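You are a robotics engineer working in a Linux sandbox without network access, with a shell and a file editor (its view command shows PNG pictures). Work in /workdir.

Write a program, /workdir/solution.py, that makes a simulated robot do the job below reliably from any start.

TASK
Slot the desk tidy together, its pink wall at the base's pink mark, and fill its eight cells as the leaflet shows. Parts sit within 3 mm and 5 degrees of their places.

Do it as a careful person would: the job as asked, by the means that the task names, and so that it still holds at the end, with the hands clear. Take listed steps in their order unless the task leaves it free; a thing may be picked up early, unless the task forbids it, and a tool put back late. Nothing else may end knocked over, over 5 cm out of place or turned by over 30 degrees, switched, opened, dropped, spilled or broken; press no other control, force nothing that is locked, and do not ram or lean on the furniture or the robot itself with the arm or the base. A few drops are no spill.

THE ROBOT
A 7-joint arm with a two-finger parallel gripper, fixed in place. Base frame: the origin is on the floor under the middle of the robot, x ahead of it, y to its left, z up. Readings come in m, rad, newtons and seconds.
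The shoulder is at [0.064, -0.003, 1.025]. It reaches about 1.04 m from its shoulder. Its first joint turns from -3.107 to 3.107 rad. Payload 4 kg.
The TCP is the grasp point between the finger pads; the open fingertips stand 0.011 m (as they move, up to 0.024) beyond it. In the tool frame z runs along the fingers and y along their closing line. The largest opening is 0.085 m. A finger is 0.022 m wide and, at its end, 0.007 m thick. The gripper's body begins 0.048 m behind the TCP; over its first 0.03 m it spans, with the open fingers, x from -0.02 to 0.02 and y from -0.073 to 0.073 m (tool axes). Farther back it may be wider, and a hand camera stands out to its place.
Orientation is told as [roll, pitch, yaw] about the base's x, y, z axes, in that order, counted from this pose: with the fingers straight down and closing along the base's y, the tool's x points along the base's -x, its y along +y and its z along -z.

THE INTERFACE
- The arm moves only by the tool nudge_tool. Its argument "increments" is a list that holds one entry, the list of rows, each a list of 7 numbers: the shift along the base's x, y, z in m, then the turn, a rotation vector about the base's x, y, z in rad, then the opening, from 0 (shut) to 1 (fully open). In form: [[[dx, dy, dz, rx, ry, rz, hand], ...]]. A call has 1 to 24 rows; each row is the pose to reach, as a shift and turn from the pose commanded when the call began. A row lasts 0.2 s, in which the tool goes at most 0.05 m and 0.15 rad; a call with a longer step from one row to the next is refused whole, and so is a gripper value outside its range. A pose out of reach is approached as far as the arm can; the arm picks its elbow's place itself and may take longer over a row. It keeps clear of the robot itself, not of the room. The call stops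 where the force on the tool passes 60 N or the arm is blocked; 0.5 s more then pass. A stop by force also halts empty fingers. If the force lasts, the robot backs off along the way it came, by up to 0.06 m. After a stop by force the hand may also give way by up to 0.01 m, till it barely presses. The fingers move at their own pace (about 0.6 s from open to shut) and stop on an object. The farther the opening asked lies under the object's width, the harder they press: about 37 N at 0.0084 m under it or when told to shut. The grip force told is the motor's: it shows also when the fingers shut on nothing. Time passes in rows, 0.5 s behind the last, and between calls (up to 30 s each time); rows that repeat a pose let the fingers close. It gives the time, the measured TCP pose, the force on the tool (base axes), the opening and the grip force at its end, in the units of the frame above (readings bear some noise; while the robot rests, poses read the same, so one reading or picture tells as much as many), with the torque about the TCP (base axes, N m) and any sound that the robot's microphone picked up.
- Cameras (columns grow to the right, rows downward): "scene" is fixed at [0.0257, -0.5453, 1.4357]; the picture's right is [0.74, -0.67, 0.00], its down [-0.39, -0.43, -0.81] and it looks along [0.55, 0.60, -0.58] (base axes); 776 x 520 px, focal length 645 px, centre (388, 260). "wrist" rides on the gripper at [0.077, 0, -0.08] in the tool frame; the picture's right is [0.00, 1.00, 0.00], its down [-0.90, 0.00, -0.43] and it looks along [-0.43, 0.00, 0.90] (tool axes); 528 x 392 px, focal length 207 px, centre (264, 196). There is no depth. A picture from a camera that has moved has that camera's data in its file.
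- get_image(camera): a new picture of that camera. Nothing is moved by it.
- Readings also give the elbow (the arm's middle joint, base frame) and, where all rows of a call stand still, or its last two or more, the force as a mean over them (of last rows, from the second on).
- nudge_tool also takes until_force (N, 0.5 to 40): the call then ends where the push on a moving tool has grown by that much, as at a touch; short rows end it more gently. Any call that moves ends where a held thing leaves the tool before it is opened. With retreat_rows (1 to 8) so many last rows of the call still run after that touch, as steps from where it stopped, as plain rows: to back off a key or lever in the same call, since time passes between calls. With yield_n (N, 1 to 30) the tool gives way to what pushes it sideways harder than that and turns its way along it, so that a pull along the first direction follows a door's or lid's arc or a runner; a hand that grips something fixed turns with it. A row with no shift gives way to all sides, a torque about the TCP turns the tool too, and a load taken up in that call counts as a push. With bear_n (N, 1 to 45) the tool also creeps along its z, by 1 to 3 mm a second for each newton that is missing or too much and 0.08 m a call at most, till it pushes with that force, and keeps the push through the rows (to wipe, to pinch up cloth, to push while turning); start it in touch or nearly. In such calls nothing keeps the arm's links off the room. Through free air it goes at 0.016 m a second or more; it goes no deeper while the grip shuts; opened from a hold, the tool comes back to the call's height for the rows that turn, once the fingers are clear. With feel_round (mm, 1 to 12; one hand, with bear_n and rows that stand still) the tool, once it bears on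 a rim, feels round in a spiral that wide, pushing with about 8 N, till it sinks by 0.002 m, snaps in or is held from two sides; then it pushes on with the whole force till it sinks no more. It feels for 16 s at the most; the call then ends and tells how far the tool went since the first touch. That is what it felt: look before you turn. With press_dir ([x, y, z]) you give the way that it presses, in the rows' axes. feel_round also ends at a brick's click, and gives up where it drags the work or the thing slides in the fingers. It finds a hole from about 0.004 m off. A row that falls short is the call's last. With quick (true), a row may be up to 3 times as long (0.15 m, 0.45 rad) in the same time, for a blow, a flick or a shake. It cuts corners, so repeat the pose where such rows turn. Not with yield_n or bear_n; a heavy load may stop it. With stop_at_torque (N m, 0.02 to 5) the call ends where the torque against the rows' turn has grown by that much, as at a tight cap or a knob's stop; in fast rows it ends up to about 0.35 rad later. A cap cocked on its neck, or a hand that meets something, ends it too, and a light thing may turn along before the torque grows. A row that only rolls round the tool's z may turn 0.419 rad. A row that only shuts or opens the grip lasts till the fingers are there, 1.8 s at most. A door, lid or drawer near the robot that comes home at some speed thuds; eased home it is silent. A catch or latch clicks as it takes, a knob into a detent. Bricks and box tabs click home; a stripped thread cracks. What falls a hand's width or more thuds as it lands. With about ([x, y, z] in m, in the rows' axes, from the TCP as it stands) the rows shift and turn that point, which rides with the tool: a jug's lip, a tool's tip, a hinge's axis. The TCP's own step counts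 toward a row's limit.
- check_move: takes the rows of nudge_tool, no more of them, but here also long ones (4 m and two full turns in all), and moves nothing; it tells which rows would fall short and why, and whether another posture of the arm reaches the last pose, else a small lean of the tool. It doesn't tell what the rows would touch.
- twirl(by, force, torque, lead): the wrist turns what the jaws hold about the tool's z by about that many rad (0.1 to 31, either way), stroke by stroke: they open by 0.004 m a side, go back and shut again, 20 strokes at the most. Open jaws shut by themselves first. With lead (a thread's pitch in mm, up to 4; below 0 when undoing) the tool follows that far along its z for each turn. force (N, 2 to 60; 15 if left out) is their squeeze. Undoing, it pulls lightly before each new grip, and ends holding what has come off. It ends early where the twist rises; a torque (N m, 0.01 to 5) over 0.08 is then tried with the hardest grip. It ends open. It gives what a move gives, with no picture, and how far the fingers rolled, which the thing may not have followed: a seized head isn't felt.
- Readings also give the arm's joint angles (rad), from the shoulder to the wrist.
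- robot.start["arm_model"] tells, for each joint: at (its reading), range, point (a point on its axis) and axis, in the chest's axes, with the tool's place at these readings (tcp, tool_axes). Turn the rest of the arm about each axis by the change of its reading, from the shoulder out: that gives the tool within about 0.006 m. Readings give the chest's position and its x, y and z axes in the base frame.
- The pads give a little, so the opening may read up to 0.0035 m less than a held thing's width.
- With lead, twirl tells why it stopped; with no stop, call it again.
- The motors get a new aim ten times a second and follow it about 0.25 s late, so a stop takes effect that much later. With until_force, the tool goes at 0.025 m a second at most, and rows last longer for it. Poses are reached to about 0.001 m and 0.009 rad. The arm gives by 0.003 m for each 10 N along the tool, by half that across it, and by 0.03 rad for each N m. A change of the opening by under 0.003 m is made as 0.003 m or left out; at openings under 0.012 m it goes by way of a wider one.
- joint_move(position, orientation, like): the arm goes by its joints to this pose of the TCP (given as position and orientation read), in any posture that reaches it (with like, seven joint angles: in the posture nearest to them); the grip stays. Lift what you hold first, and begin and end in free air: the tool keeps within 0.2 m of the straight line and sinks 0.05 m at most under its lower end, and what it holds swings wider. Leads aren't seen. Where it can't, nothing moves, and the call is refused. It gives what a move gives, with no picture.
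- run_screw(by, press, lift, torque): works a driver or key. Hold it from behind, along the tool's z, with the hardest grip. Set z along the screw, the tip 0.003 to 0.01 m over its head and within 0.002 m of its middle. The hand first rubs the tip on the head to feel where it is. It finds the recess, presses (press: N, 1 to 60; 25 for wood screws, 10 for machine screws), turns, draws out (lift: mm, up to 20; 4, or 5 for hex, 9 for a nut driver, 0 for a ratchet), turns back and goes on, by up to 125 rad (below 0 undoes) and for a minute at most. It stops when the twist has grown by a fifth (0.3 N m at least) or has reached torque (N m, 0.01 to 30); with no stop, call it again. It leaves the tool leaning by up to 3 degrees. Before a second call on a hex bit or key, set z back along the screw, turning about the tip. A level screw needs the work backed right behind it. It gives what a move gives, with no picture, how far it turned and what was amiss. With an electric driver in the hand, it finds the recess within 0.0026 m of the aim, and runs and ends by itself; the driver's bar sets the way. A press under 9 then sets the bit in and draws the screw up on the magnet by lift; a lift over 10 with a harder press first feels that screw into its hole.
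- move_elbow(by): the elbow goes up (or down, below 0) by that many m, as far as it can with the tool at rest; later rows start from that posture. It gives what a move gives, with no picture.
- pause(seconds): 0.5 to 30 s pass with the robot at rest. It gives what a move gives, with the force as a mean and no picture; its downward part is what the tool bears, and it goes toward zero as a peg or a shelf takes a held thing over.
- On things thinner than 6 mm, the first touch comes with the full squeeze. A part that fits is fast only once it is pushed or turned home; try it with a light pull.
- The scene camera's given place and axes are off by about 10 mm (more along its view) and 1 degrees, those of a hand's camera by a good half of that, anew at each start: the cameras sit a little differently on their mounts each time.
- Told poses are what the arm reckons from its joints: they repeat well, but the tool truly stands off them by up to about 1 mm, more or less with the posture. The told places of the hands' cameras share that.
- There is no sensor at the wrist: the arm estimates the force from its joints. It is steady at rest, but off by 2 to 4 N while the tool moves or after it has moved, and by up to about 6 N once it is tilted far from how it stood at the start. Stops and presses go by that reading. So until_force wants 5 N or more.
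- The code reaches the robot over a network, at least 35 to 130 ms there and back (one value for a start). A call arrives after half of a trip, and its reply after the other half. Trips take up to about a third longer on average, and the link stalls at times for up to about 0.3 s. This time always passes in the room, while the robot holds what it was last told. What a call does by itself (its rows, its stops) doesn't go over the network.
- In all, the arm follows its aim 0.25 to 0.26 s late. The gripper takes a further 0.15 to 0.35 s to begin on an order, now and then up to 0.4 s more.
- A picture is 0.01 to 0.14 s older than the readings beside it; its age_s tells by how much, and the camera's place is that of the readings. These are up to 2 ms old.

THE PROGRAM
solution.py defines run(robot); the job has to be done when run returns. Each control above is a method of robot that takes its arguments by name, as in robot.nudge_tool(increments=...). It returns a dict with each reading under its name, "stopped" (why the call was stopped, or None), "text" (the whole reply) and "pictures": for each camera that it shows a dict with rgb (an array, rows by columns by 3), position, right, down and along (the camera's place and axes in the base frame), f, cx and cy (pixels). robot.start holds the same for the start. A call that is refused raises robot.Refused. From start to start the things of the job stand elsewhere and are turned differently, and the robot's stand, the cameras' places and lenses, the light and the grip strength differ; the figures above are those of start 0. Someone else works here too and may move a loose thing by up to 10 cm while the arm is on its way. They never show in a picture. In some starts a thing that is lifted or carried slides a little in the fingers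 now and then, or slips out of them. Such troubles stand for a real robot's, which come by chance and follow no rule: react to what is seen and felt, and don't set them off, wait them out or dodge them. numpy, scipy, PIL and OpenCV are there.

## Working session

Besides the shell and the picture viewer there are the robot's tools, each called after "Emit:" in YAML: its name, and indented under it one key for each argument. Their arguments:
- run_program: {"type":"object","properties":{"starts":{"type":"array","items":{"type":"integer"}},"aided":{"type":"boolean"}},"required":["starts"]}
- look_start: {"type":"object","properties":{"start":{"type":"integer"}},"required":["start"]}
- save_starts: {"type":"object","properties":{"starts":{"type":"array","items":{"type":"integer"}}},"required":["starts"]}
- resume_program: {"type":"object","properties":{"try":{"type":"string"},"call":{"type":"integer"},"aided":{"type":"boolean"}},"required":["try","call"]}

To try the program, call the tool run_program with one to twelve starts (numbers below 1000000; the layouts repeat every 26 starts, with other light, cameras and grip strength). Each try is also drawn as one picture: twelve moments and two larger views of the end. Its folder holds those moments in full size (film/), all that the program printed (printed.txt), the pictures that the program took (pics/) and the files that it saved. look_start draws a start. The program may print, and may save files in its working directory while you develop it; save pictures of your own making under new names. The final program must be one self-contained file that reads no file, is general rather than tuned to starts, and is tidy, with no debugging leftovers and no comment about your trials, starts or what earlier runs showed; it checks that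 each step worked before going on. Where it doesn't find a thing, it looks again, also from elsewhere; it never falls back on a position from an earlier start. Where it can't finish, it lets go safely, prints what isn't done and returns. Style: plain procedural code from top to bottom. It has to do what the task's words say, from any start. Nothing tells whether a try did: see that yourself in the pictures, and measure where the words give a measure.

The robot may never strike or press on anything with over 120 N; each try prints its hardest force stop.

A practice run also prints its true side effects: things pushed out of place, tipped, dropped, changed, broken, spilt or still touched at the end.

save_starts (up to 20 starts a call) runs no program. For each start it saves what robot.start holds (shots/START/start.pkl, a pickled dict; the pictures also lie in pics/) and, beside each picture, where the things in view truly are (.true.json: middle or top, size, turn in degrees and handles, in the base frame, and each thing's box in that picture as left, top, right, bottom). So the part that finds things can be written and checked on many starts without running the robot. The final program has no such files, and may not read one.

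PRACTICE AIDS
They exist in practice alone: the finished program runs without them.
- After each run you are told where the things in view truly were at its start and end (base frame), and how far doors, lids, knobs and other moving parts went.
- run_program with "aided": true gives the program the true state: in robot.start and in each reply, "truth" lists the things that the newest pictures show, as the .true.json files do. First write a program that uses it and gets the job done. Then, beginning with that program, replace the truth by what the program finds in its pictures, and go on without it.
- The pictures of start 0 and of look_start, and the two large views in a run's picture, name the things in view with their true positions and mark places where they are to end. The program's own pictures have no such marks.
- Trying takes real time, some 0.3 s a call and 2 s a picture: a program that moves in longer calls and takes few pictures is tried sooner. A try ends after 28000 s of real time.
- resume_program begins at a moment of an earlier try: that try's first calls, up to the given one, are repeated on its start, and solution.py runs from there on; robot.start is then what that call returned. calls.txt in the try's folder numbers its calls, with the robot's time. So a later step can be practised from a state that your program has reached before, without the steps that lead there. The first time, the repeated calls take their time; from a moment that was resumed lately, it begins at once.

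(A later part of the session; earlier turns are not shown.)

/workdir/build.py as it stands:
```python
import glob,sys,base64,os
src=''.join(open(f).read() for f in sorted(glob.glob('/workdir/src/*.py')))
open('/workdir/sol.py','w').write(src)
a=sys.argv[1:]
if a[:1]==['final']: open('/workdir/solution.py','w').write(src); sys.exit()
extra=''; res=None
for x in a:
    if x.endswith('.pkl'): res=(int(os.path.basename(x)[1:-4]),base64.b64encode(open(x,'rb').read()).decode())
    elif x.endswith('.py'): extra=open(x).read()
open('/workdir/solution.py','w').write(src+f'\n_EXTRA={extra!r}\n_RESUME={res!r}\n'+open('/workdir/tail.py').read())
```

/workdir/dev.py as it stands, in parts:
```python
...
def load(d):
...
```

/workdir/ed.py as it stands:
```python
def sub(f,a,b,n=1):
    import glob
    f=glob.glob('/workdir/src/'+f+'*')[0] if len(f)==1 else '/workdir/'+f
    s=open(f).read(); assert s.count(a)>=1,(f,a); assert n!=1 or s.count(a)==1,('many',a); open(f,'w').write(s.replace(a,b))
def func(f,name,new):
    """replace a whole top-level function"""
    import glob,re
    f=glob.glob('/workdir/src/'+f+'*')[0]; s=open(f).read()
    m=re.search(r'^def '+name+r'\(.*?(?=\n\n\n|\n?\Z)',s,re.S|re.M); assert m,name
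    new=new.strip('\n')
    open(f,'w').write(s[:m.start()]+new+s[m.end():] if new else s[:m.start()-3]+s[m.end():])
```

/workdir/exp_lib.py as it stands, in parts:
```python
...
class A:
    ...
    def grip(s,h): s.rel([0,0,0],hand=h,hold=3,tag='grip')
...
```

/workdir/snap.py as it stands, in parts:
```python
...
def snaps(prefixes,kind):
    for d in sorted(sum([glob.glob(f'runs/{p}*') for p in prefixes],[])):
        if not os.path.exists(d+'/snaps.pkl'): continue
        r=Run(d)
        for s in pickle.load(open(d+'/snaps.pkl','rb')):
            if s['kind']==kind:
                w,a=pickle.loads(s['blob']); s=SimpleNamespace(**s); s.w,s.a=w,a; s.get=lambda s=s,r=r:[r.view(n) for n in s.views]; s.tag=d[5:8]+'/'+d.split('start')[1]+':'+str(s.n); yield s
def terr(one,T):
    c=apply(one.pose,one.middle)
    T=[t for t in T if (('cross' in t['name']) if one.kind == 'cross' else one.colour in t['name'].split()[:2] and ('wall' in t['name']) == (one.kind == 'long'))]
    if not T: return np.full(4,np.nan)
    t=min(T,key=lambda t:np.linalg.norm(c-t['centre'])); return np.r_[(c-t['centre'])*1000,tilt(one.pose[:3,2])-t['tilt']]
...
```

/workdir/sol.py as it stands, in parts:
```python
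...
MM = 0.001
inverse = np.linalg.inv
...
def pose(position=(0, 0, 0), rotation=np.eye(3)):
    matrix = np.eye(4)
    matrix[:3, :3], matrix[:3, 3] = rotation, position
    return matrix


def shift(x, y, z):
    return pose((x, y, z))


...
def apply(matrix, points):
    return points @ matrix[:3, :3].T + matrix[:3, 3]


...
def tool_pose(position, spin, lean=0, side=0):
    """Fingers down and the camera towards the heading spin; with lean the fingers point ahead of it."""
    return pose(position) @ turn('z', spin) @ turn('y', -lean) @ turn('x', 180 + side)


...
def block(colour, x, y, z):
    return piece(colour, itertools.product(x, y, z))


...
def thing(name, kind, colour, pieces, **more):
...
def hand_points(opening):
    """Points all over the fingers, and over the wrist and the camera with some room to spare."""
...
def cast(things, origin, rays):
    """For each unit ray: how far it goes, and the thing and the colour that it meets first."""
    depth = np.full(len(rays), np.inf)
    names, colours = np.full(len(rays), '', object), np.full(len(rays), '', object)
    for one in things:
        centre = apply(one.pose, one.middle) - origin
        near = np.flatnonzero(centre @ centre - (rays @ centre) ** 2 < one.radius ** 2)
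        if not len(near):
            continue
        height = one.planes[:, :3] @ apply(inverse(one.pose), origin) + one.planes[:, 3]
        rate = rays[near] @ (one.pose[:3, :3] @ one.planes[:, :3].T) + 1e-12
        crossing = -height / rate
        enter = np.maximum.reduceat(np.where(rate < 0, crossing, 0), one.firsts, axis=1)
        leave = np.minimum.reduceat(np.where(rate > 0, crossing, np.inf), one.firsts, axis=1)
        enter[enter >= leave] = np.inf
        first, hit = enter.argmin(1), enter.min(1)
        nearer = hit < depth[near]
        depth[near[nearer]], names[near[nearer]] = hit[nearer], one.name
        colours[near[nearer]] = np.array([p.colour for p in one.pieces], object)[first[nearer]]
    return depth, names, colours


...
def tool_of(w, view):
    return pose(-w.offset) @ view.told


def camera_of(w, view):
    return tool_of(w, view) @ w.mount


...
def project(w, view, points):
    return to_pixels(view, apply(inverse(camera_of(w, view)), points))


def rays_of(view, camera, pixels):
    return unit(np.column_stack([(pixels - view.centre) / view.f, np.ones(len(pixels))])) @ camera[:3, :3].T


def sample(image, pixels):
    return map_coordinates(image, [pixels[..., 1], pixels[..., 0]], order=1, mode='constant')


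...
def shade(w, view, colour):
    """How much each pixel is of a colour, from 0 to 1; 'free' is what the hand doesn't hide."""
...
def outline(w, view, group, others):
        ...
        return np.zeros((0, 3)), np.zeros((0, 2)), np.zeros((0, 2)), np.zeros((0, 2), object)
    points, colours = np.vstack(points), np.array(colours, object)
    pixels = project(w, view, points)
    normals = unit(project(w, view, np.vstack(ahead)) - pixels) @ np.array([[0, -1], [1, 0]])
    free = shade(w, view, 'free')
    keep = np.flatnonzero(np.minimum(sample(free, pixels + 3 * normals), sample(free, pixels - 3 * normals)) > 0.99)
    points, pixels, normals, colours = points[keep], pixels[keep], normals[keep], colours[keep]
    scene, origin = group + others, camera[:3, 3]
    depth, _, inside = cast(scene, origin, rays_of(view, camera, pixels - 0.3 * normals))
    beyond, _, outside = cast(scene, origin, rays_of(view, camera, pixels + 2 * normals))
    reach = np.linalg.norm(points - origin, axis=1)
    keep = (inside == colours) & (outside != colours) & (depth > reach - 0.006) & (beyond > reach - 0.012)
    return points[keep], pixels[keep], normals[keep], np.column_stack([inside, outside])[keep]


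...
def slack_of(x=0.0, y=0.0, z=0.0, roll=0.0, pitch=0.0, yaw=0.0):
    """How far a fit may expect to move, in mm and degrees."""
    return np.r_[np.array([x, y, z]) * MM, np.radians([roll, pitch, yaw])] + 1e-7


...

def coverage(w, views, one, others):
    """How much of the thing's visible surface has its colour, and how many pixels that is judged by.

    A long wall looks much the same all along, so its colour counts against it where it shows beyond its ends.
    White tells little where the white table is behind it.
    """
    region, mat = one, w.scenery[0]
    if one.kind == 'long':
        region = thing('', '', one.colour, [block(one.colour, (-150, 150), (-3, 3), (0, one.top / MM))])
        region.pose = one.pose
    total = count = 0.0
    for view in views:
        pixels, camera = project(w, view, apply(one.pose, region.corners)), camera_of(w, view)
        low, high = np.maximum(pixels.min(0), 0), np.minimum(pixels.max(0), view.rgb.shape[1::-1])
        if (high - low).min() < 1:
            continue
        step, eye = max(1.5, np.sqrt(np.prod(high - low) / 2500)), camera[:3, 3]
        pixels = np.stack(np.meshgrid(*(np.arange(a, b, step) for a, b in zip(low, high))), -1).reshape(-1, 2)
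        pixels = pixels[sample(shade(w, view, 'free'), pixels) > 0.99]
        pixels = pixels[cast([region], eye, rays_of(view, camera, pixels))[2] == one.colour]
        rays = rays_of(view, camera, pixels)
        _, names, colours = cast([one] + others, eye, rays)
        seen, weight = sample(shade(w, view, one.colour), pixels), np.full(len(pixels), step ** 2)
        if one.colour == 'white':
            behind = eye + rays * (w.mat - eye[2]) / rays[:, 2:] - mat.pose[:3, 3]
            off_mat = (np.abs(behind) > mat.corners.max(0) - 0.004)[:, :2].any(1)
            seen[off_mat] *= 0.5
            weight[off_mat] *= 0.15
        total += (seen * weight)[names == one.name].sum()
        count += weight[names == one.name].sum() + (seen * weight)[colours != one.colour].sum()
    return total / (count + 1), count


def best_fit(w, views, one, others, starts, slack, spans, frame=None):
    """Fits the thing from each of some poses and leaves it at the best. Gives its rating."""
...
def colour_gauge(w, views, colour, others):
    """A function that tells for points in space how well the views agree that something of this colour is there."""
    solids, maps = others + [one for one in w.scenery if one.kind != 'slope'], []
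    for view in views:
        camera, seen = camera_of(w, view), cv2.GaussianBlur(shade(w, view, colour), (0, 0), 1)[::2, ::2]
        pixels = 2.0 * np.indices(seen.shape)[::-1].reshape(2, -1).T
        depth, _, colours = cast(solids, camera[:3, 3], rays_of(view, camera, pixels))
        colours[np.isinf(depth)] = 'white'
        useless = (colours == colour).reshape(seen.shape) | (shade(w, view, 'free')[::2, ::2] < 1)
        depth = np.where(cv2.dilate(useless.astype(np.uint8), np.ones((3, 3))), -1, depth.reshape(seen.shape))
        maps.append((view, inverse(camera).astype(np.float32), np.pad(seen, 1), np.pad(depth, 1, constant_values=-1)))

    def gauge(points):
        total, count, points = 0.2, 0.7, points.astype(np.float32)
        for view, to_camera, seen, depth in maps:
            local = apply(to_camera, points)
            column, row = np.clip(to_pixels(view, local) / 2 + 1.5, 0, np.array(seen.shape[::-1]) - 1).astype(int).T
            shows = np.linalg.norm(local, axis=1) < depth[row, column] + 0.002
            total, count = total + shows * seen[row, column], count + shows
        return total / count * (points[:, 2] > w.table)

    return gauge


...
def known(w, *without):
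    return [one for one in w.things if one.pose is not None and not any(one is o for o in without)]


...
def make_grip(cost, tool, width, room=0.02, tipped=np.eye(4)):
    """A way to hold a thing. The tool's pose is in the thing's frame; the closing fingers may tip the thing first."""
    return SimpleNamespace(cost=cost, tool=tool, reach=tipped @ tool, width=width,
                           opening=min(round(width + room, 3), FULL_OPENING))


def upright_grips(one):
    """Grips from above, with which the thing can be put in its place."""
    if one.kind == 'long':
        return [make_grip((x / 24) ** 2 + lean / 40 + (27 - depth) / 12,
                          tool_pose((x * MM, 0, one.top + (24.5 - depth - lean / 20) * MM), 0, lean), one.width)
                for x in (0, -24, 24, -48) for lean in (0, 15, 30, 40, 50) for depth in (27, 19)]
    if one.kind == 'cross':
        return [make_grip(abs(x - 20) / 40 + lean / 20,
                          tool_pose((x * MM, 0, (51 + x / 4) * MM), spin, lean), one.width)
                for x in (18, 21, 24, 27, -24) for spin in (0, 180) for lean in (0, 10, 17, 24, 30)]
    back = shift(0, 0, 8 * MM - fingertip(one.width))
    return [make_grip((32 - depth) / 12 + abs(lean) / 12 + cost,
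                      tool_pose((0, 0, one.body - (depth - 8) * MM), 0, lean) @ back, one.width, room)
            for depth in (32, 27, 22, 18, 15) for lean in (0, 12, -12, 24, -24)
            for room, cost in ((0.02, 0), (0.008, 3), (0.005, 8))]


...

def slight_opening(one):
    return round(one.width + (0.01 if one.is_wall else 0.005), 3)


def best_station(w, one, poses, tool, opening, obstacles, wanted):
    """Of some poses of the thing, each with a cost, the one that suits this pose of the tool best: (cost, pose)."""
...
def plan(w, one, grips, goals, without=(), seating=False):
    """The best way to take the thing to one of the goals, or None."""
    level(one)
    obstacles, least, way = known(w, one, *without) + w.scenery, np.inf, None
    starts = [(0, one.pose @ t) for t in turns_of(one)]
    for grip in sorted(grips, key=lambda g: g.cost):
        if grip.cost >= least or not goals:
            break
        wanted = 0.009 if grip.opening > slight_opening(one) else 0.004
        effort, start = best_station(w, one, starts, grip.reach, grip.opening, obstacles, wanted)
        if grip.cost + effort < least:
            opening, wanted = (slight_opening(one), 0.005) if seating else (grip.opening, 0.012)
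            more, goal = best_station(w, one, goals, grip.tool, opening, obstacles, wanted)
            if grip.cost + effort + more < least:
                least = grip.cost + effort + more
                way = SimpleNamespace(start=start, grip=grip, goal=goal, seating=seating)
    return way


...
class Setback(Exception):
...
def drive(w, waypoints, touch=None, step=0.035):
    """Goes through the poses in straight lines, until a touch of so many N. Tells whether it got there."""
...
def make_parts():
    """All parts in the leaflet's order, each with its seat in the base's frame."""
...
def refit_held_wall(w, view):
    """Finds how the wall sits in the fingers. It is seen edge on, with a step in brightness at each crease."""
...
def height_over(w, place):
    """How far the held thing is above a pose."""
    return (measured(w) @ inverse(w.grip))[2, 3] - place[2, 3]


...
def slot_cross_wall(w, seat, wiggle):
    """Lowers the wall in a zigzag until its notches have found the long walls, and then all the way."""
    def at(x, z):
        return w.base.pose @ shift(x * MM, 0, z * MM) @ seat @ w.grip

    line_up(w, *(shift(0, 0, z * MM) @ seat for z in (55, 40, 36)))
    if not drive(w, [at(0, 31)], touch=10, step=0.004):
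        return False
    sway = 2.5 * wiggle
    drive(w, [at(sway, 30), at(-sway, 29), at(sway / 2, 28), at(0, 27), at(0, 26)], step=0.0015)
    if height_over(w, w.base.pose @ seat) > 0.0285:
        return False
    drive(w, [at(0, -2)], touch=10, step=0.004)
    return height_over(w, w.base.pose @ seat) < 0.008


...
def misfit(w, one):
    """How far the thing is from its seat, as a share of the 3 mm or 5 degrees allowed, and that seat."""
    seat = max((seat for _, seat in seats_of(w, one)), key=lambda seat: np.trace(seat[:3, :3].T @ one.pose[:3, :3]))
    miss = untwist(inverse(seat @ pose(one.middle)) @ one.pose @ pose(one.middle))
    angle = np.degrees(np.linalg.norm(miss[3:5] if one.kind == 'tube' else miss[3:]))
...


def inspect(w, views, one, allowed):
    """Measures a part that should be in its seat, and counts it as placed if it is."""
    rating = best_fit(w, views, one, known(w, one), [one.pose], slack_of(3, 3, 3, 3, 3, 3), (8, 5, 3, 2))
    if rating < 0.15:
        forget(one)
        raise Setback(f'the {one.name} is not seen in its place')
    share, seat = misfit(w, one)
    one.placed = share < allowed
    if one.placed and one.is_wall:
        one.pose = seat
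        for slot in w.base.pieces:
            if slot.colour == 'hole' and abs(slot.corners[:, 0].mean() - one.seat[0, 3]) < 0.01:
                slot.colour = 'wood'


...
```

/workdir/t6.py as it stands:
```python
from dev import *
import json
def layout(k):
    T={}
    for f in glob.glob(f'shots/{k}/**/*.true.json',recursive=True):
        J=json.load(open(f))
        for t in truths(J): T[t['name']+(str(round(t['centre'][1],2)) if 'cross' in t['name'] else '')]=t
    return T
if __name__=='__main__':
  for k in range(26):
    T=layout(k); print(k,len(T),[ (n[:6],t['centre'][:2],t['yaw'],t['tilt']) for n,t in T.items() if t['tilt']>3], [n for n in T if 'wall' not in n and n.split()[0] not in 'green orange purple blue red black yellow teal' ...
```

View /workdir/v/m.png

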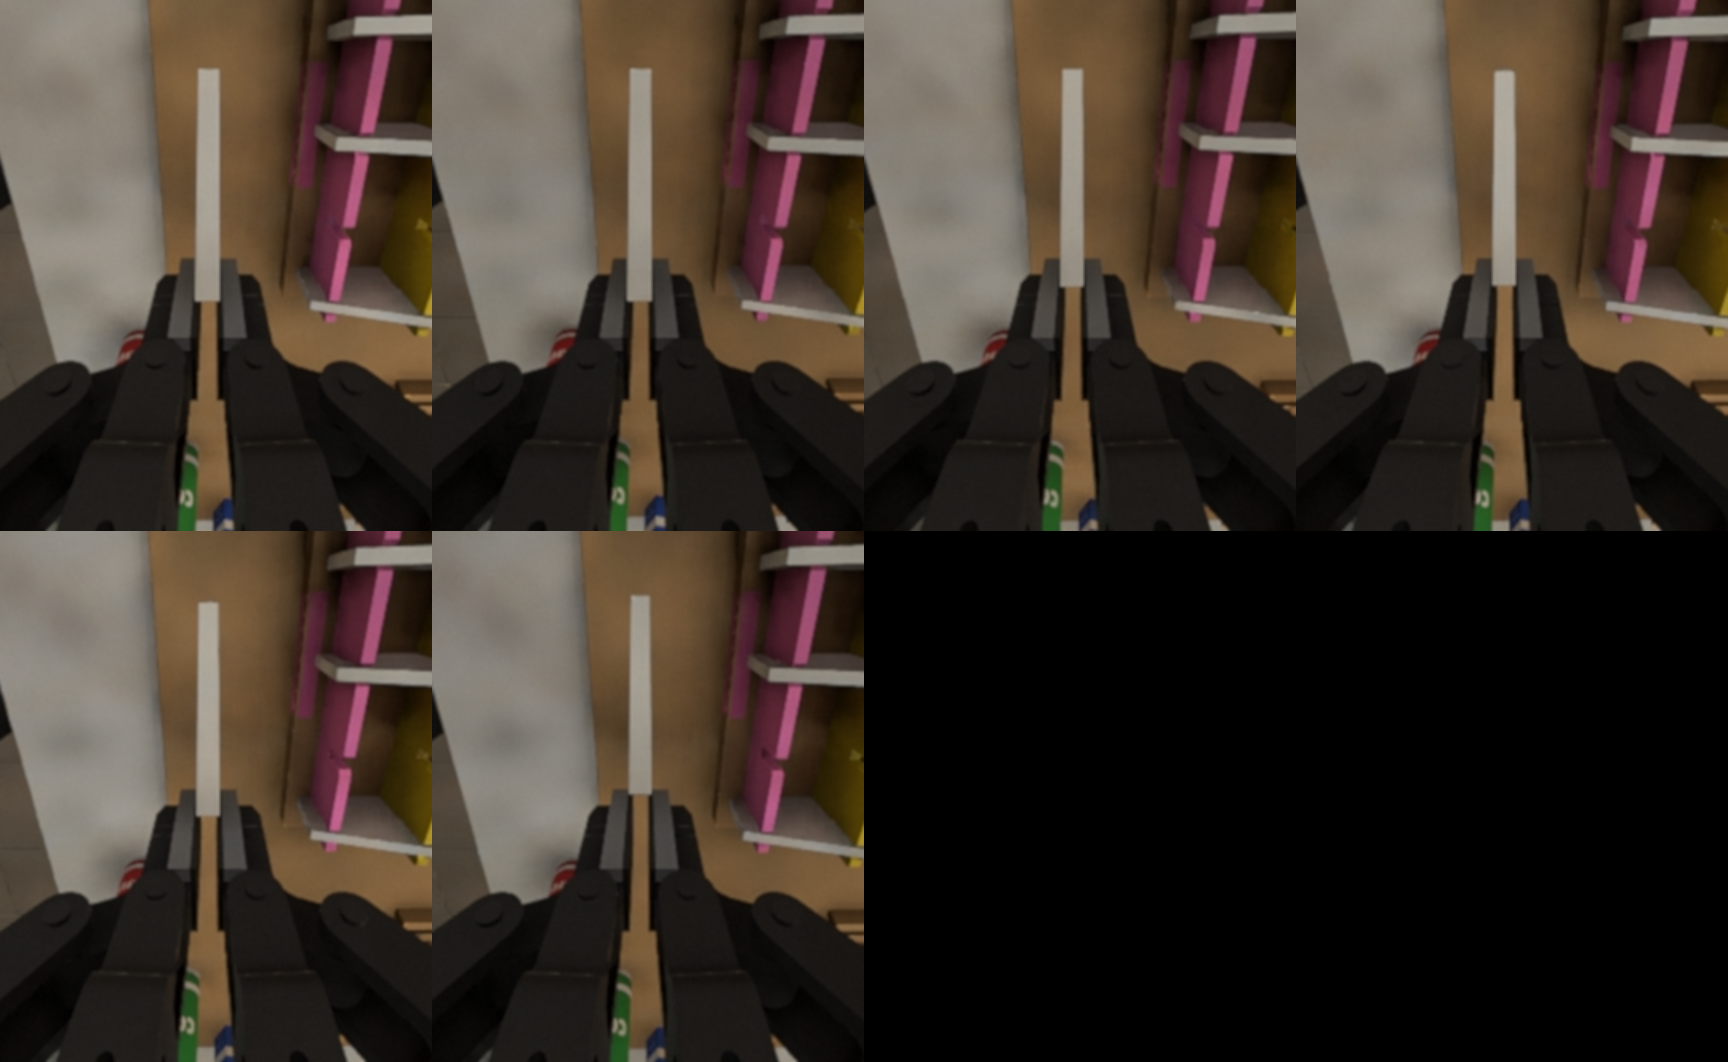

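```bash
cd /workdir && cat > e3.py <<'E'
from ed import *
func('b','coverage','''
def coverage(w, views, one, others):
    """How much of the thing's visible surface has its colour, and how many pixels that is judged by.

    The colour tells little where the same is behind the thing, as the table is for white. A long wall looks much
    the same all along, so its colour counts against it where it shows beyond its ends.
    """
    region, mat = one, w.scenery[0]
    if one.kind == 'long':
        region = thing('', '', one.colour, [block(one.colour, (-150, 150), (-3, 3), (0, one.top / MM))])
        region.pose = one.pose
    total = count = 0.0
    for view in views:
        pixels, camera = project(w, view, apply(one.pose, region.corners)), camera_of(w, view)
        low, high = np.maximum(pixels.min(0), 0), np.minimum(pixels.max(0), view.rgb.shape[1::-1])
        if (high - low).min() < 1:
            continue
        step, eye = max(1.5, np.sqrt(np.prod(high - low) / 2500)), camera[:3, 3]
        pixels = np.stack(np.meshgrid(*(np.arange(a, b, step) for a, b in zip(low, high))), -1).reshape(-1, 2)
        pixels = pixels[sample(shade(w, view, 'free'), pixels) > 0.99]
        pixels = pixels[cast([region], eye, rays_of(view, camera, pixels))[1] == one.colour]
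        rays, seen = rays_of(view, camera, pixels), sample(shade(w, view, one.colour), pixels)
        depth, backdrop = cast(others, eye, rays)
        shows, below = cast([one], eye, rays)[0] < depth, eye + rays * (w.mat - eye[2]) / rays[:, 2:] - mat.pose[:3, 3]
        backdrop[np.isinf(depth) & (np.abs(below) > mat.corners.max(0) - 0.004)[:, :2].any(1)] = 'white'
        vague = backdrop == one.colour
        total += step ** 2 * (seen * np.where(vague, 0.075, 1))[shows].sum()
        count += step ** 2 * (np.where(vague, 0.15, 1)[shows].sum() + seen[~shows & ~vague].sum())
    return total / (count + 1), count
''')
sub('a','''    """For each unit ray: how far it goes, and the thing and the colour that it meets first."""
    depth = np.full(len(rays), np.inf)
    names, colours = np.full(len(rays), '', object), np.full(len(rays), '', object)
''','''    """For each unit ray: how far it goes, and the colour that it meets first."""
    depth, colours = np.full(len(rays), np.inf), np.full(len(rays), '', object)
''')
sub('a',"depth[near[nearer]], names[near[nearer]] = hit[nearer], one.name","depth[near[nearer]] = hit[nearer]")
sub('a',"return depth, names, colours","return depth, colours")
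sub('b',"depth, _, inside =","depth, inside =")
sub('b',"beyond, _, outside =","beyond, outside =")
sub('b',"depth, _, colours = cast(solids","depth, colours = cast(solids")
E
python e3.py; cat > r5.py <<'E'
from snap import *
last=None
for s in snaps(['022'],'refit_held'):
    w=s.w; one=w.held
    if not one.is_wall: continue
    V=s.get(); r=refit_held_wall(w,V[0]); c=coverage(w,V,one,[]); e=terr(one,s.T)
    if (s.d,one.name)!=last: print(f'\n{s.tag} {one.name}',end=' '); last=(s.d,one.name)
    print(f'{r:.2f}/{c[0]:.2f}'+(f'!{np.linalg.norm(e[:3]):.0f}' if np.linalg.norm(e[:3])>2.5 else ''),end=' ')
print()
for d in pickle.load(open('held.pkl','rb')):
    w,v=d['w'],d['view']; one=w.held; w.grip=d['grip']; one.pose=tool_of(w,v)@inverse(w.grip); v.maps={}
    one2=[o for o in make_parts() if o.name==one.name or (o.kind=='cross'==one.kind)][0]; one2.pose=one.pose; w.held=one=one2
    if not hasattr(w,'scenery') or not w.scenery or not hasattr(w.scenery[0],'corners'): continue
    r=refit_held_wall(w,v); c=coverage(w,[v],one,[]); e=np.linalg.norm(apply(one.pose,one.middle)-d['t']['centre'])*1000
    if e>2.5 or c[0]<0.8: print(d['s'],one.name,f'{r:.2f}/{c[0]:.2f}!{e:.0f}',end='; ')
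E
python r5.py 2>&1 | tail -40; tail -n +14 o1.txt | cut -c1-8 | tr '\n' ' '; grep -c "FAIL\|LOOP" o1.txt
```

```text
022/0:45 pink wall 0.47/0.93 0.47/0.93 0.45/0.93 
022/0:68 yellow wall 0.56/0.92 0.53/0.93 0.53/0.93 
022/0:91 teal wall 0.62/0.70 0.65/0.72 0.63/0.72 
022/0:114 cross wall 1 0.82/0.92 0.59/0.93 0.61/0.93 
022/0:137 cross wall 2 0.76/0.92 0.58/0.92 0.60/0.93 
022/0:160 cross wall 3 0.02/0.88!31 0.06/0.91!31 0.84/0.90 0.73/0.91 0.74/0.93 
022/0:214 cross wall 4 0.79/0.87 0.65/0.91 0.62/0.90 
022/0:237 cross wall 5 0.89/0.87 0.65/0.90 0.65/0.90 
022/2:34 pink wall 0.37/0.93 0.38/0.93 0.36/0.94 
022/2:57 yellow wall 0.36/0.94 0.38/0.95 0.37/0.96 
022/2:80 teal wall 0.37/0.77 0.42/0.82 0.40/0.82 
022/2:103 cross wall 1 0.78/0.91 0.55/0.89 0.50/0.90 
022/2:126 cross wall 2 0.72/0.91 0.67/0.88 0.70/0.90 
022/2:149 cross wall 3 0.76/0.89 0.30/0.89!5 0.28/0.89!5 
022/2:172 cross wall 4 0.70/0.93 0.58/0.87 0.59/0.90 
022/2:195 cross wall 5 0.04/0.88!48 0.06/0.69!45 0.04/0.68!45 0.09/0.64!51 
022/4:34 pink wall 0.45/0.92 0.48/0.93 0.48/0.96 
022/4:57 yellow wall 0.45/0.95 0.48/0.95 0.50/0.96 
022/4:80 teal wall 0.44/0.82 0.40/0.80 0.44/0.83 
022/4:103 cross wall 1 0.85/0.94 0.48/0.91 0.53/0.90 
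022/4:126 cross wall 2 0.77/0.94 0.55/0.91 0.56/0.92 
022/4:149 cross wall 3 0.72/0.94 0.74/0.92 0.73/0.92 
022/4:172 cross wall 4 0.85/0.95 0.63/0.91 0.69/0.92 
022/4:195 cross wall 5 0.83/0.95 0.47/0.93 0.37/0.94 
022/7:34 pink wall 0.36/0.93 0.37/0.94 0.38/0.95 
022/7:57 yellow wall 0.45/0.94 0.44/0.95 0.45/0.96 
022/7:80 teal wall 0.40/0.57 0.42/0.57 0.40/0.59 
022/7:103 cross wall 1 0.60/0.86!38 0.17/0.66!35 0.78/0.95 0.57/0.91 0.53/0.92 
022/7:143 cross wall 2 0.78/0.93 0.67/0.89!3 0.52/0.88!3 
022/7:166 cross wall 3 0.79/0.86 0.49/0.90 0.53/0.91 
022/7:189 cross wall 4 0.71/0.86 0.46/0.88 0.55/0.90 
33 teal wall 0.55/0.77!2; 33 teal wall 0.54/0.74!2; 33 teal wall 0.58/0.64!2; 33 teal wall 0.60/0.62!2; 33 cross wall 1 0.05/0.59!43; 33 cross wall 1 0.02/0.69!43; 33 cross wall 1 0.03/0.70!39; 34 teal wall 0.60/0.79!2; 34 teal wall 0.60/0.82!3; 34 pink wall 0.51/0.94!3; 34 cross wall 1 0.46/0.96!3; 34 cross wall 1 0.75/0.95!3; 34 cross wall 1 0.61/0.91!3; 34 cross wall 1 0.46/0.89!3; 34 cross wall 1 0.48/0.88!4; 34 cross wall 1 0.44/0.90!4; 35 teal wall 0.52/0.73!1; 35 teal wall 0.49/0.71!0; 35 teal wall 0.53/0.70!1; 35 teal wall 0.51/0.71!1; 36 teal wall 0.53/0.77!1; 36 teal wall 0.48/0.73!1; 36 teal wall 0.46/0.70!1; 39 teal wall 0.44/0.87!3; 13 6 [5, 14 9 [5, 15 9 [5, 16 6 [5, 18 9 [5, 19 7 [5, 20 6 [4, 21 10 [5 22 6 [5, 23 9 [5, 24 8 [5, 0
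```

```bash
cd /workdir && cat > e4.py <<'E'
from ed import *
sub('c','''        return [make_grip(abs(x - 20) / 40 + lean / 20,
                          tool_pose((x * MM, 0, (51 + x / 4) * MM), spin, lean), one.width)
                for x in (18, 21, 24, 27, -24) for spin in (0, 180) for lean in (0, 10, 17, 24, 30)]
''','''        return [make_grip(cost + lean / 20, tool_pose((x * MM, 0, z * MM), spin, lean), one.width)
                for x, z, cost in ((5.5, 60, 0), (21, 56, 4), (24, 57, 4), (27, 58, 4), (-24, 45, 5))
                for spin in (0, 180) for lean in (0, 10, 17, 24, 30)]
''')
sub('c','''def slight_opening(one):''','''def short_of_seat(one, tool):
    """How far above its seat a cross wall has to be let go if the fingers would meet the middle long wall."""
    fingers = apply(tool, hand_points(0.006))
    return max(0, 0.0535 - fingers[np.abs(fingers[:, 0]) < 0.004, 2].min(initial=1)) if one.kind == 'cross' else 0


def slight_opening(one):''')
sub('c','''            opening, wanted = (slight_opening(one), 0.005) if seating else (grip.opening, 0.012)
            more, goal = best_station(w, one, goals, grip.tool, opening, obstacles, wanted)
''','''            if seating:
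                short = short_of_seat(one, grip.tool)
                tool = shift(0, 0, short + 0.004 * bool(short)) @ grip.tool
                more, goal = best_station(w, one, goals, tool, slight_opening(one), obstacles, 0.005)
            else:
                more, goal = best_station(w, one, goals, grip.tool, grip.opening, obstacles, 0.012)
''')
sub('f','''    """Lowers the wall in a zigzag until its notches have found the long walls, and then all the way."""''','''    """Lowers the wall in a zigzag until its notches have found the long walls, and on as far as the fingers can."""''')
sub('f','''    drive(w, [at(0, -2)], touch=10, step=0.004)
    return height_over(w, w.base.pose @ seat) < 0.008''','''    short = short_of_seat(w.held, w.grip)
    drive(w, [at(0, short / MM if short else -2)], touch=10, step=0.004)
    return height_over(w, w.base.pose @ seat) < short + 0.004''')
sub('f','''    rating = best_fit(w, views, one, known(w, one), [one.pose], slack_of(3, 3, 3, 3, 3, 3), (8, 5, 3, 2))
    if rating < 0.15:''','''    starts = [one.pose, misfit(w, one)[1]]
    if best_fit(w, views, one, known(w, one), starts, slack_of(3, 3, 3, 3, 3, 3), (8, 5, 3, 2)) < 0.15:''')
E
python e4.py; python t8.py 0 5 20 | cut -c1-700; cat x_walls.py
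```

```text
0 13 [5, 4, 6] BLOCK orange>>[-3,9,L12 o56 s50/30 c22/30.0][-0.12, 0.23] pink w[0,-5,L15 o26 s90/90 c6/18.3] yellow[0,-4,L30 o26 s90/90 c6/23.5] teal w[-24,5,L50 o26 s90/90 c22/10.0] X[6,7,L0 o26 s0/0 c14/-2.5] X[6,7,L0 o26 s0/0 c14/-2.5] X[6,7,L0 o26 s0/0 c14/-2.5] X[6,7,L0 o26 s0/0 c14/-2.5] X[6,7,L10 o26 s0/0 c12/-3.0] green [0,25,L0 o56 s-14/10 c30/5.4] orange[0,9,L0 o56 s30/90 c29/4.6] purple[0,9,L0 o56 s50/55 c30/4.6] blue b>>[-10,33,L90 o56 s-94/90 c20/20.4][-0.12, -0.27] blue b>>[8,27,L55 o56 s-90/120 c9/30.0][-0.12, -0.22] blue b[0,-1,L0 o56 s30/90 c30/8.6] black [0,-5,L0 o56 s-11/0 c30/5.7] red po[3,-8,L12 o56 s-22/130 c30/2.9] yellow>>[12,17,L55 o56 s7/180 c10/21.1][-0.12, 0.23] y
5 12 [4, 4, 6] green >>[10,62,L105 o56 s3/-120 c8/14.1][-0.11, -0.4] green >>[8,54,L55 o56 s-120/-180 c9/30.0][-0.1, -0.38] green [0,25,L0 o56 s-45/10 c30/5.4]
20 6 [4, 4, 6] 
_work=work
def work(w):
    for one in w.things[:5]:
        if not one.placed: advance(w,one)
```

```bash
cd /workdir && python build.py && rm -rf src_v3 && cp -r src src_v3
```

```text
(no output)
```

Emit:
run_program:
  starts: [0,2,7,33]
  aided: true

```text
start 0: the program ran to its end; ended at 1003 s after 527 calls; force stops 0; side effects: none; picture: runs/023_start0/film.png
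truly, at the start (base frame, m): long pink wall middle [0.66, 0.445, 0.77], turned -90.0 degrees; long yellow wall middle [0.71, 0.445, 0.776], turned -90.0 degrees; long teal wall middle [0.76, 0.445, 0.782], turned -90.0 degrees; white cross wall middle [0.71, -0.025, 0.779], turned -90.0 degrees; white cross wall middle [0.71, -0.075, 0.779], turned -90.0 degrees; white cross wall middle [0.71, -0.125, 0.779], turned -90.0 degrees; white cross wall middle [0.71, -0.175, 0.779], turned -90.0 degrees; white cross wall middle [0.71, -0.225, 0.779], turned -90.0 degrees; green glue bottle middle [0.502, -0.096, 0.803], turned -174.0 degrees; orange crayon box middle [0.612, 0.441, 0.796], turned -40.0 degrees; purple glitter tube middle [0.48, 0.489, 0.796], turned 120.0 degrees; blue chalk box middle [0.572, -0.343, 0.758], turned 86.0 degrees; red poster paint pot middle [0.508, -0.186, 0.782], turned 123.0 degrees; black clip box middle [0.614, -0.134, 0.782], turned -11.0 degrees; yellow poster paint pot middle [0.413, 0.331, 0.758], turned -85.0 degrees; teal glue stick middle [0.616, 0.368, 0.787], turned 123.0 degrees
truly, at the end (base frame, m): long pink wall middle [0.583, 0.16, 0.776], turned -90.0 degrees; long yellow wall middle [0.631, 0.161, 0.782], turned -90.0 degrees; long teal wall middle [0.679, 0.161, 0.788], turned -90.0 degrees; white cross wall middle [0.63, 0.161, 0.794], turned -90.0 degrees; white cross wall middle [0.63, 0.256, 0.794], turned -90.0 degrees; white cross wall middle [0.631, 0.064, 0.794], turned -90.0 degrees; white cross wall middle [0.63, 0.208, 0.794], turned -90.0 degrees; white cross wall middle [0.631, 0.113, 0.794], turned -90.0 degrees; green glue bottle middle [0.654, 0.232, 0.818], turned -148.0 degrees; orange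 crayon box middle [0.655, 0.185, 0.811], turned 1.0 degrees; purple glitter tube middle [0.655, 0.137, 0.811], turned 127.0 degrees; blue chalk box middle [0.655, 0.09, 0.808], turned -89.0 degrees; red poster paint pot middle [0.607, 0.232, 0.797], turned 103.0 degrees; black clip box middle [0.607, 0.184, 0.797], turned 0.0 degrees; yellow poster paint pot middle [0.608, 0.136, 0.797], turned 122.0 degrees; teal glue stick middle [0.608, 0.089, 0.802], turned 134.0 degrees
Setback: the orange box slipped out of the fingers.
Setback: the blue box slipped out of the fingers.
Setback: the blue box is not where it was.
The desk tidy is put together and filled.

start 2: the program ran to its end; ended at 706 s after 404 calls; force stops 0; side effects: none; picture: runs/023_start2/film.png
truly, at the start (base frame, m): long pink wall middle [0.61, 0.395, 0.77], turned -90.0 degrees; long yellow wall middle [0.66, 0.395, 0.776], turned -90.0 degrees; long teal wall middle [0.71, 0.395, 0.782], turned -90.0 degrees; white cross wall middle [0.66, -0.075, 0.779], turned -90.0 degrees; white cross wall middle [0.66, -0.125, 0.779], turned -90.0 degrees; white cross wall middle [0.66, -0.175, 0.779], turned -90.0 degrees; white cross wall middle [0.66, -0.225, 0.779], turned -90.0 degrees; white cross wall middle [0.66, -0.275, 0.779], turned -90.0 degrees; green glue bottle middle [0.428, -0.165, 0.803], turned -175.0 degrees; orange crayon box middle [0.527, 0.353, 0.796], turned 46.0 degrees; purple glitter tube middle [0.507, 0.459, 0.796], turned -159.0 degrees; blue chalk box middle [0.484, -0.28, 0.793], turned -112.0 degrees; red poster paint pot middle [0.402, -0.023, 0.776], turned 19.0 degrees; black clip box middle [0.561, -0.095, 0.782], turned 12.0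 degrees; yellow poster paint pot middle [0.569, 0.45, 0.782], turned 146.0 degrees; teal glue stick middle [0.475, 0.258, 0.787], turned -38.0 degrees
truly, at the end (base frame, m): long pink wall middle [0.534, 0.111, 0.776], turned -90.0 degrees; long yellow wall middle [0.582, 0.111, 0.782], turned -90.0 degrees; long teal wall middle [0.63, 0.11, 0.788], turned -90.0 degrees; white cross wall middle [0.582, 0.11, 0.794], turned -90.0 degrees; white cross wall middle [0.582, 0.206, 0.794], turned -90.0 degrees; white cross wall middle [0.582, 0.015, 0.794], turned -90.0 degrees; white cross wall middle [0.582, 0.158, 0.794], turned -90.0 degrees; white cross wall middle [0.582, 0.063, 0.794], turned -90.0 degrees; green glue bottle middle [0.606, 0.183, 0.818], turned -144.0 degrees; orange crayon box middle [0.605, 0.136, 0.811], turned 90.0 degrees; purple glitter tube middle [0.606, 0.087, 0.811], turned -148.0 degrees; blue chalk box middle [0.606, 0.039, 0.808], turned 0.0 degrees; red poster paint pot middle [0.558, 0.183, 0.797], turned 71.0 degrees; black clip box middle [0.558, 0.135, 0.797], turned 0.0 degrees; yellow poster paint pot middle [0.558, 0.086, 0.797], turned 156.0 degrees; teal glue stick middle [0.558, 0.039, 0.802], turned -36.0 degrees
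The desk tidy is put together and filled.

start 7: the program ran to its end; ended at 848 s after 451 calls; force stops 0; side effects: none; picture: runs/023_start7/film.png
truly, at the start (base frame, m): long pink wall middle [0.66, 0.395, 0.77], turned -90.0 degrees; long yellow wall middle [0.71, 0.395, 0.776], turned -90.0 degrees; long teal wall middle [0.76, 0.395, 0.782], turned -90.0 degrees; white cross wall middle [0.71, -0.075, 0.779], turned -90.0 degrees; white cross wall middle [0.71, -0.125, 0.779], turned -90.0 degrees; white cross wall middle [0.71, -0.175, 0.779], turned -90.0 degrees; white cross wall middle [0.71, -0.225, 0.779], turned -90.0 degrees; white cross wall middle [0.71, -0.275, 0.779], turned -90.0 degrees; green glue bottle middle [0.44, -0.141, 0.797], turned -69.0 degrees; orange crayon box middle [0.534, 0.403, 0.796], turned -122.0 degrees; purple glitter tube middle [0.545, 0.335, 0.796], turned -3.0 degrees; blue chalk box middle [0.635, -0.385, 0.758], turned -73.0 degrees; red poster paint pot middle [0.421, -0.044, 0.758], turned -97.0 degrees; black clip box middle [0.613, -0.049, 0.782], turned -30.0 degrees; yellow poster paint pot middle [0.484, 0.32, 0.782], turned -31.0 degrees; teal glue stick middle [0.477, 0.472, 0.787], turned 17.0 degrees
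truly, at the end (base frame, m): long pink wall middle [0.585, 0.108, 0.776], turned -90.0 degrees; long yellow wall middle [0.633, 0.108, 0.782], turned -90.0 degrees; long teal wall middle [0.681, 0.109, 0.788], turned -90.0 degrees; white cross wall middle [0.633, 0.108, 0.794], turned -90.0 degrees; white cross wall middle [0.632, 0.204, 0.794], turned -90.0 degrees; white cross wall middle [0.633, 0.012, 0.794], turned -90.0 degrees; white cross wall middle [0.632, 0.156, 0.794], turned -90.0 degrees; white cross wall middle [0.633, 0.061, 0.794], turned -90.0 degrees; green glue bottle middle [0.656, 0.181, 0.818], turned -39.0 degrees; orange crayon box middle [0.657, 0.133, 0.811], turned -90.0 degrees; purple glitter tube middle [0.657, 0.084, 0.811], turned 24.0 degrees; blue chalk box middle [0.657, 0.037, 0.808], turned -90.0 degrees; red poster paint pot middle [0.609, 0.18, 0.797], turned 30.0 degrees; black clip box middle [0.61, 0.133, 0.797], turned 0.0 degrees; yellow poster paint pot middle [0.609, 0.084, 0.797], turned -30.0 degrees; teal glue stick middle [0.609, 0.037, 0.802], turned 9.0 degrees
Setback: the yellow pot slipped out of the fingers.
The desk tidy is put together and filled.

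start 33: the program ran to its end; ended at 870 s after 470 calls; force stops 0; side effects: none; picture: runs/023_start33/film.png
truly, at the start (base frame, m): long pink wall middle [0.66, 0.395, 0.77], turned -90.0 degrees; long yellow wall middle [0.71, 0.395, 0.776], turned -90.0 degrees; long teal wall middle [0.76, 0.395, 0.782], turned -90.0 degrees; white cross wall middle [0.71, -0.075, 0.779], turned -90.0 degrees; white cross wall middle [0.71, -0.125, 0.779], turned -90.0 degrees; white cross wall middle [0.71, -0.175, 0.779], turned -90.0 degrees; white cross wall middle [0.71, -0.225, 0.779], turned -90.0 degrees; white cross wall middle [0.71, -0.275, 0.779], turned -90.0 degrees; green glue bottle middle [0.44, -0.141, 0.797], turned -69.0 degrees; orange crayon box middle [0.534, 0.403, 0.796], turned -122.0 degrees; purple glitter tube middle [0.545, 0.335, 0.796], turned -3.0 degrees; blue chalk box middle [0.635, -0.385, 0.758], turned -73.0 degrees; red poster paint pot middle [0.421, -0.044, 0.758], turned -97.0 degrees; black clip box middle [0.613, -0.049, 0.782], turned -30.0 degrees; yellow poster paint pot middle [0.484, 0.32, 0.782], turned -31.0 degrees; teal glue stick middle [0.477, 0.472, 0.787], turned 17.0 degrees
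truly, at the end (base frame, m): long pink wall middle [0.584, 0.109, 0.776], turned -90.0 degrees; long yellow wall middle [0.632, 0.109, 0.782], turned -90.0 degrees; long teal wall middle [0.68, 0.109, 0.788], turned -90.0 degrees; white cross wall middle [0.632, 0.109, 0.794], turned -90.0 degrees; white cross wall middle [0.632, 0.205, 0.794], turned -90.0 degrees; white cross wall middle [0.633, 0.013, 0.794], turned -90.0 degrees; white cross wall middle [0.632, 0.157, 0.794], turned -90.0 degrees; white cross wall middle [0.633, 0.061, 0.794], turned -90.0 degrees; green glue bottle middle [0.655, 0.181, 0.818], turned -42.0 degrees; orange crayon box middle [0.657, 0.134, 0.811], turned -89.0 degrees; purple glitter tube middle [0.657, 0.086, 0.811], turned 14.0 degrees; blue chalk box middle [0.657, 0.038, 0.808], turned -90.0 degrees; red poster paint pot middle [0.608, 0.181, 0.797], turned 25.0 degrees; black clip box middle [0.61, 0.133, 0.797], turned 0.0 degrees; yellow poster paint pot middle [0.609, 0.085, 0.797], turned -27.0 degrees; teal glue stick middle [0.61, 0.037, 0.802], turned -74.0 degrees
Setback: the cross wall 5 slipped out of the fingers.
Setback: the black box is not where it was.
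The desk tidy is put together and filled.
```

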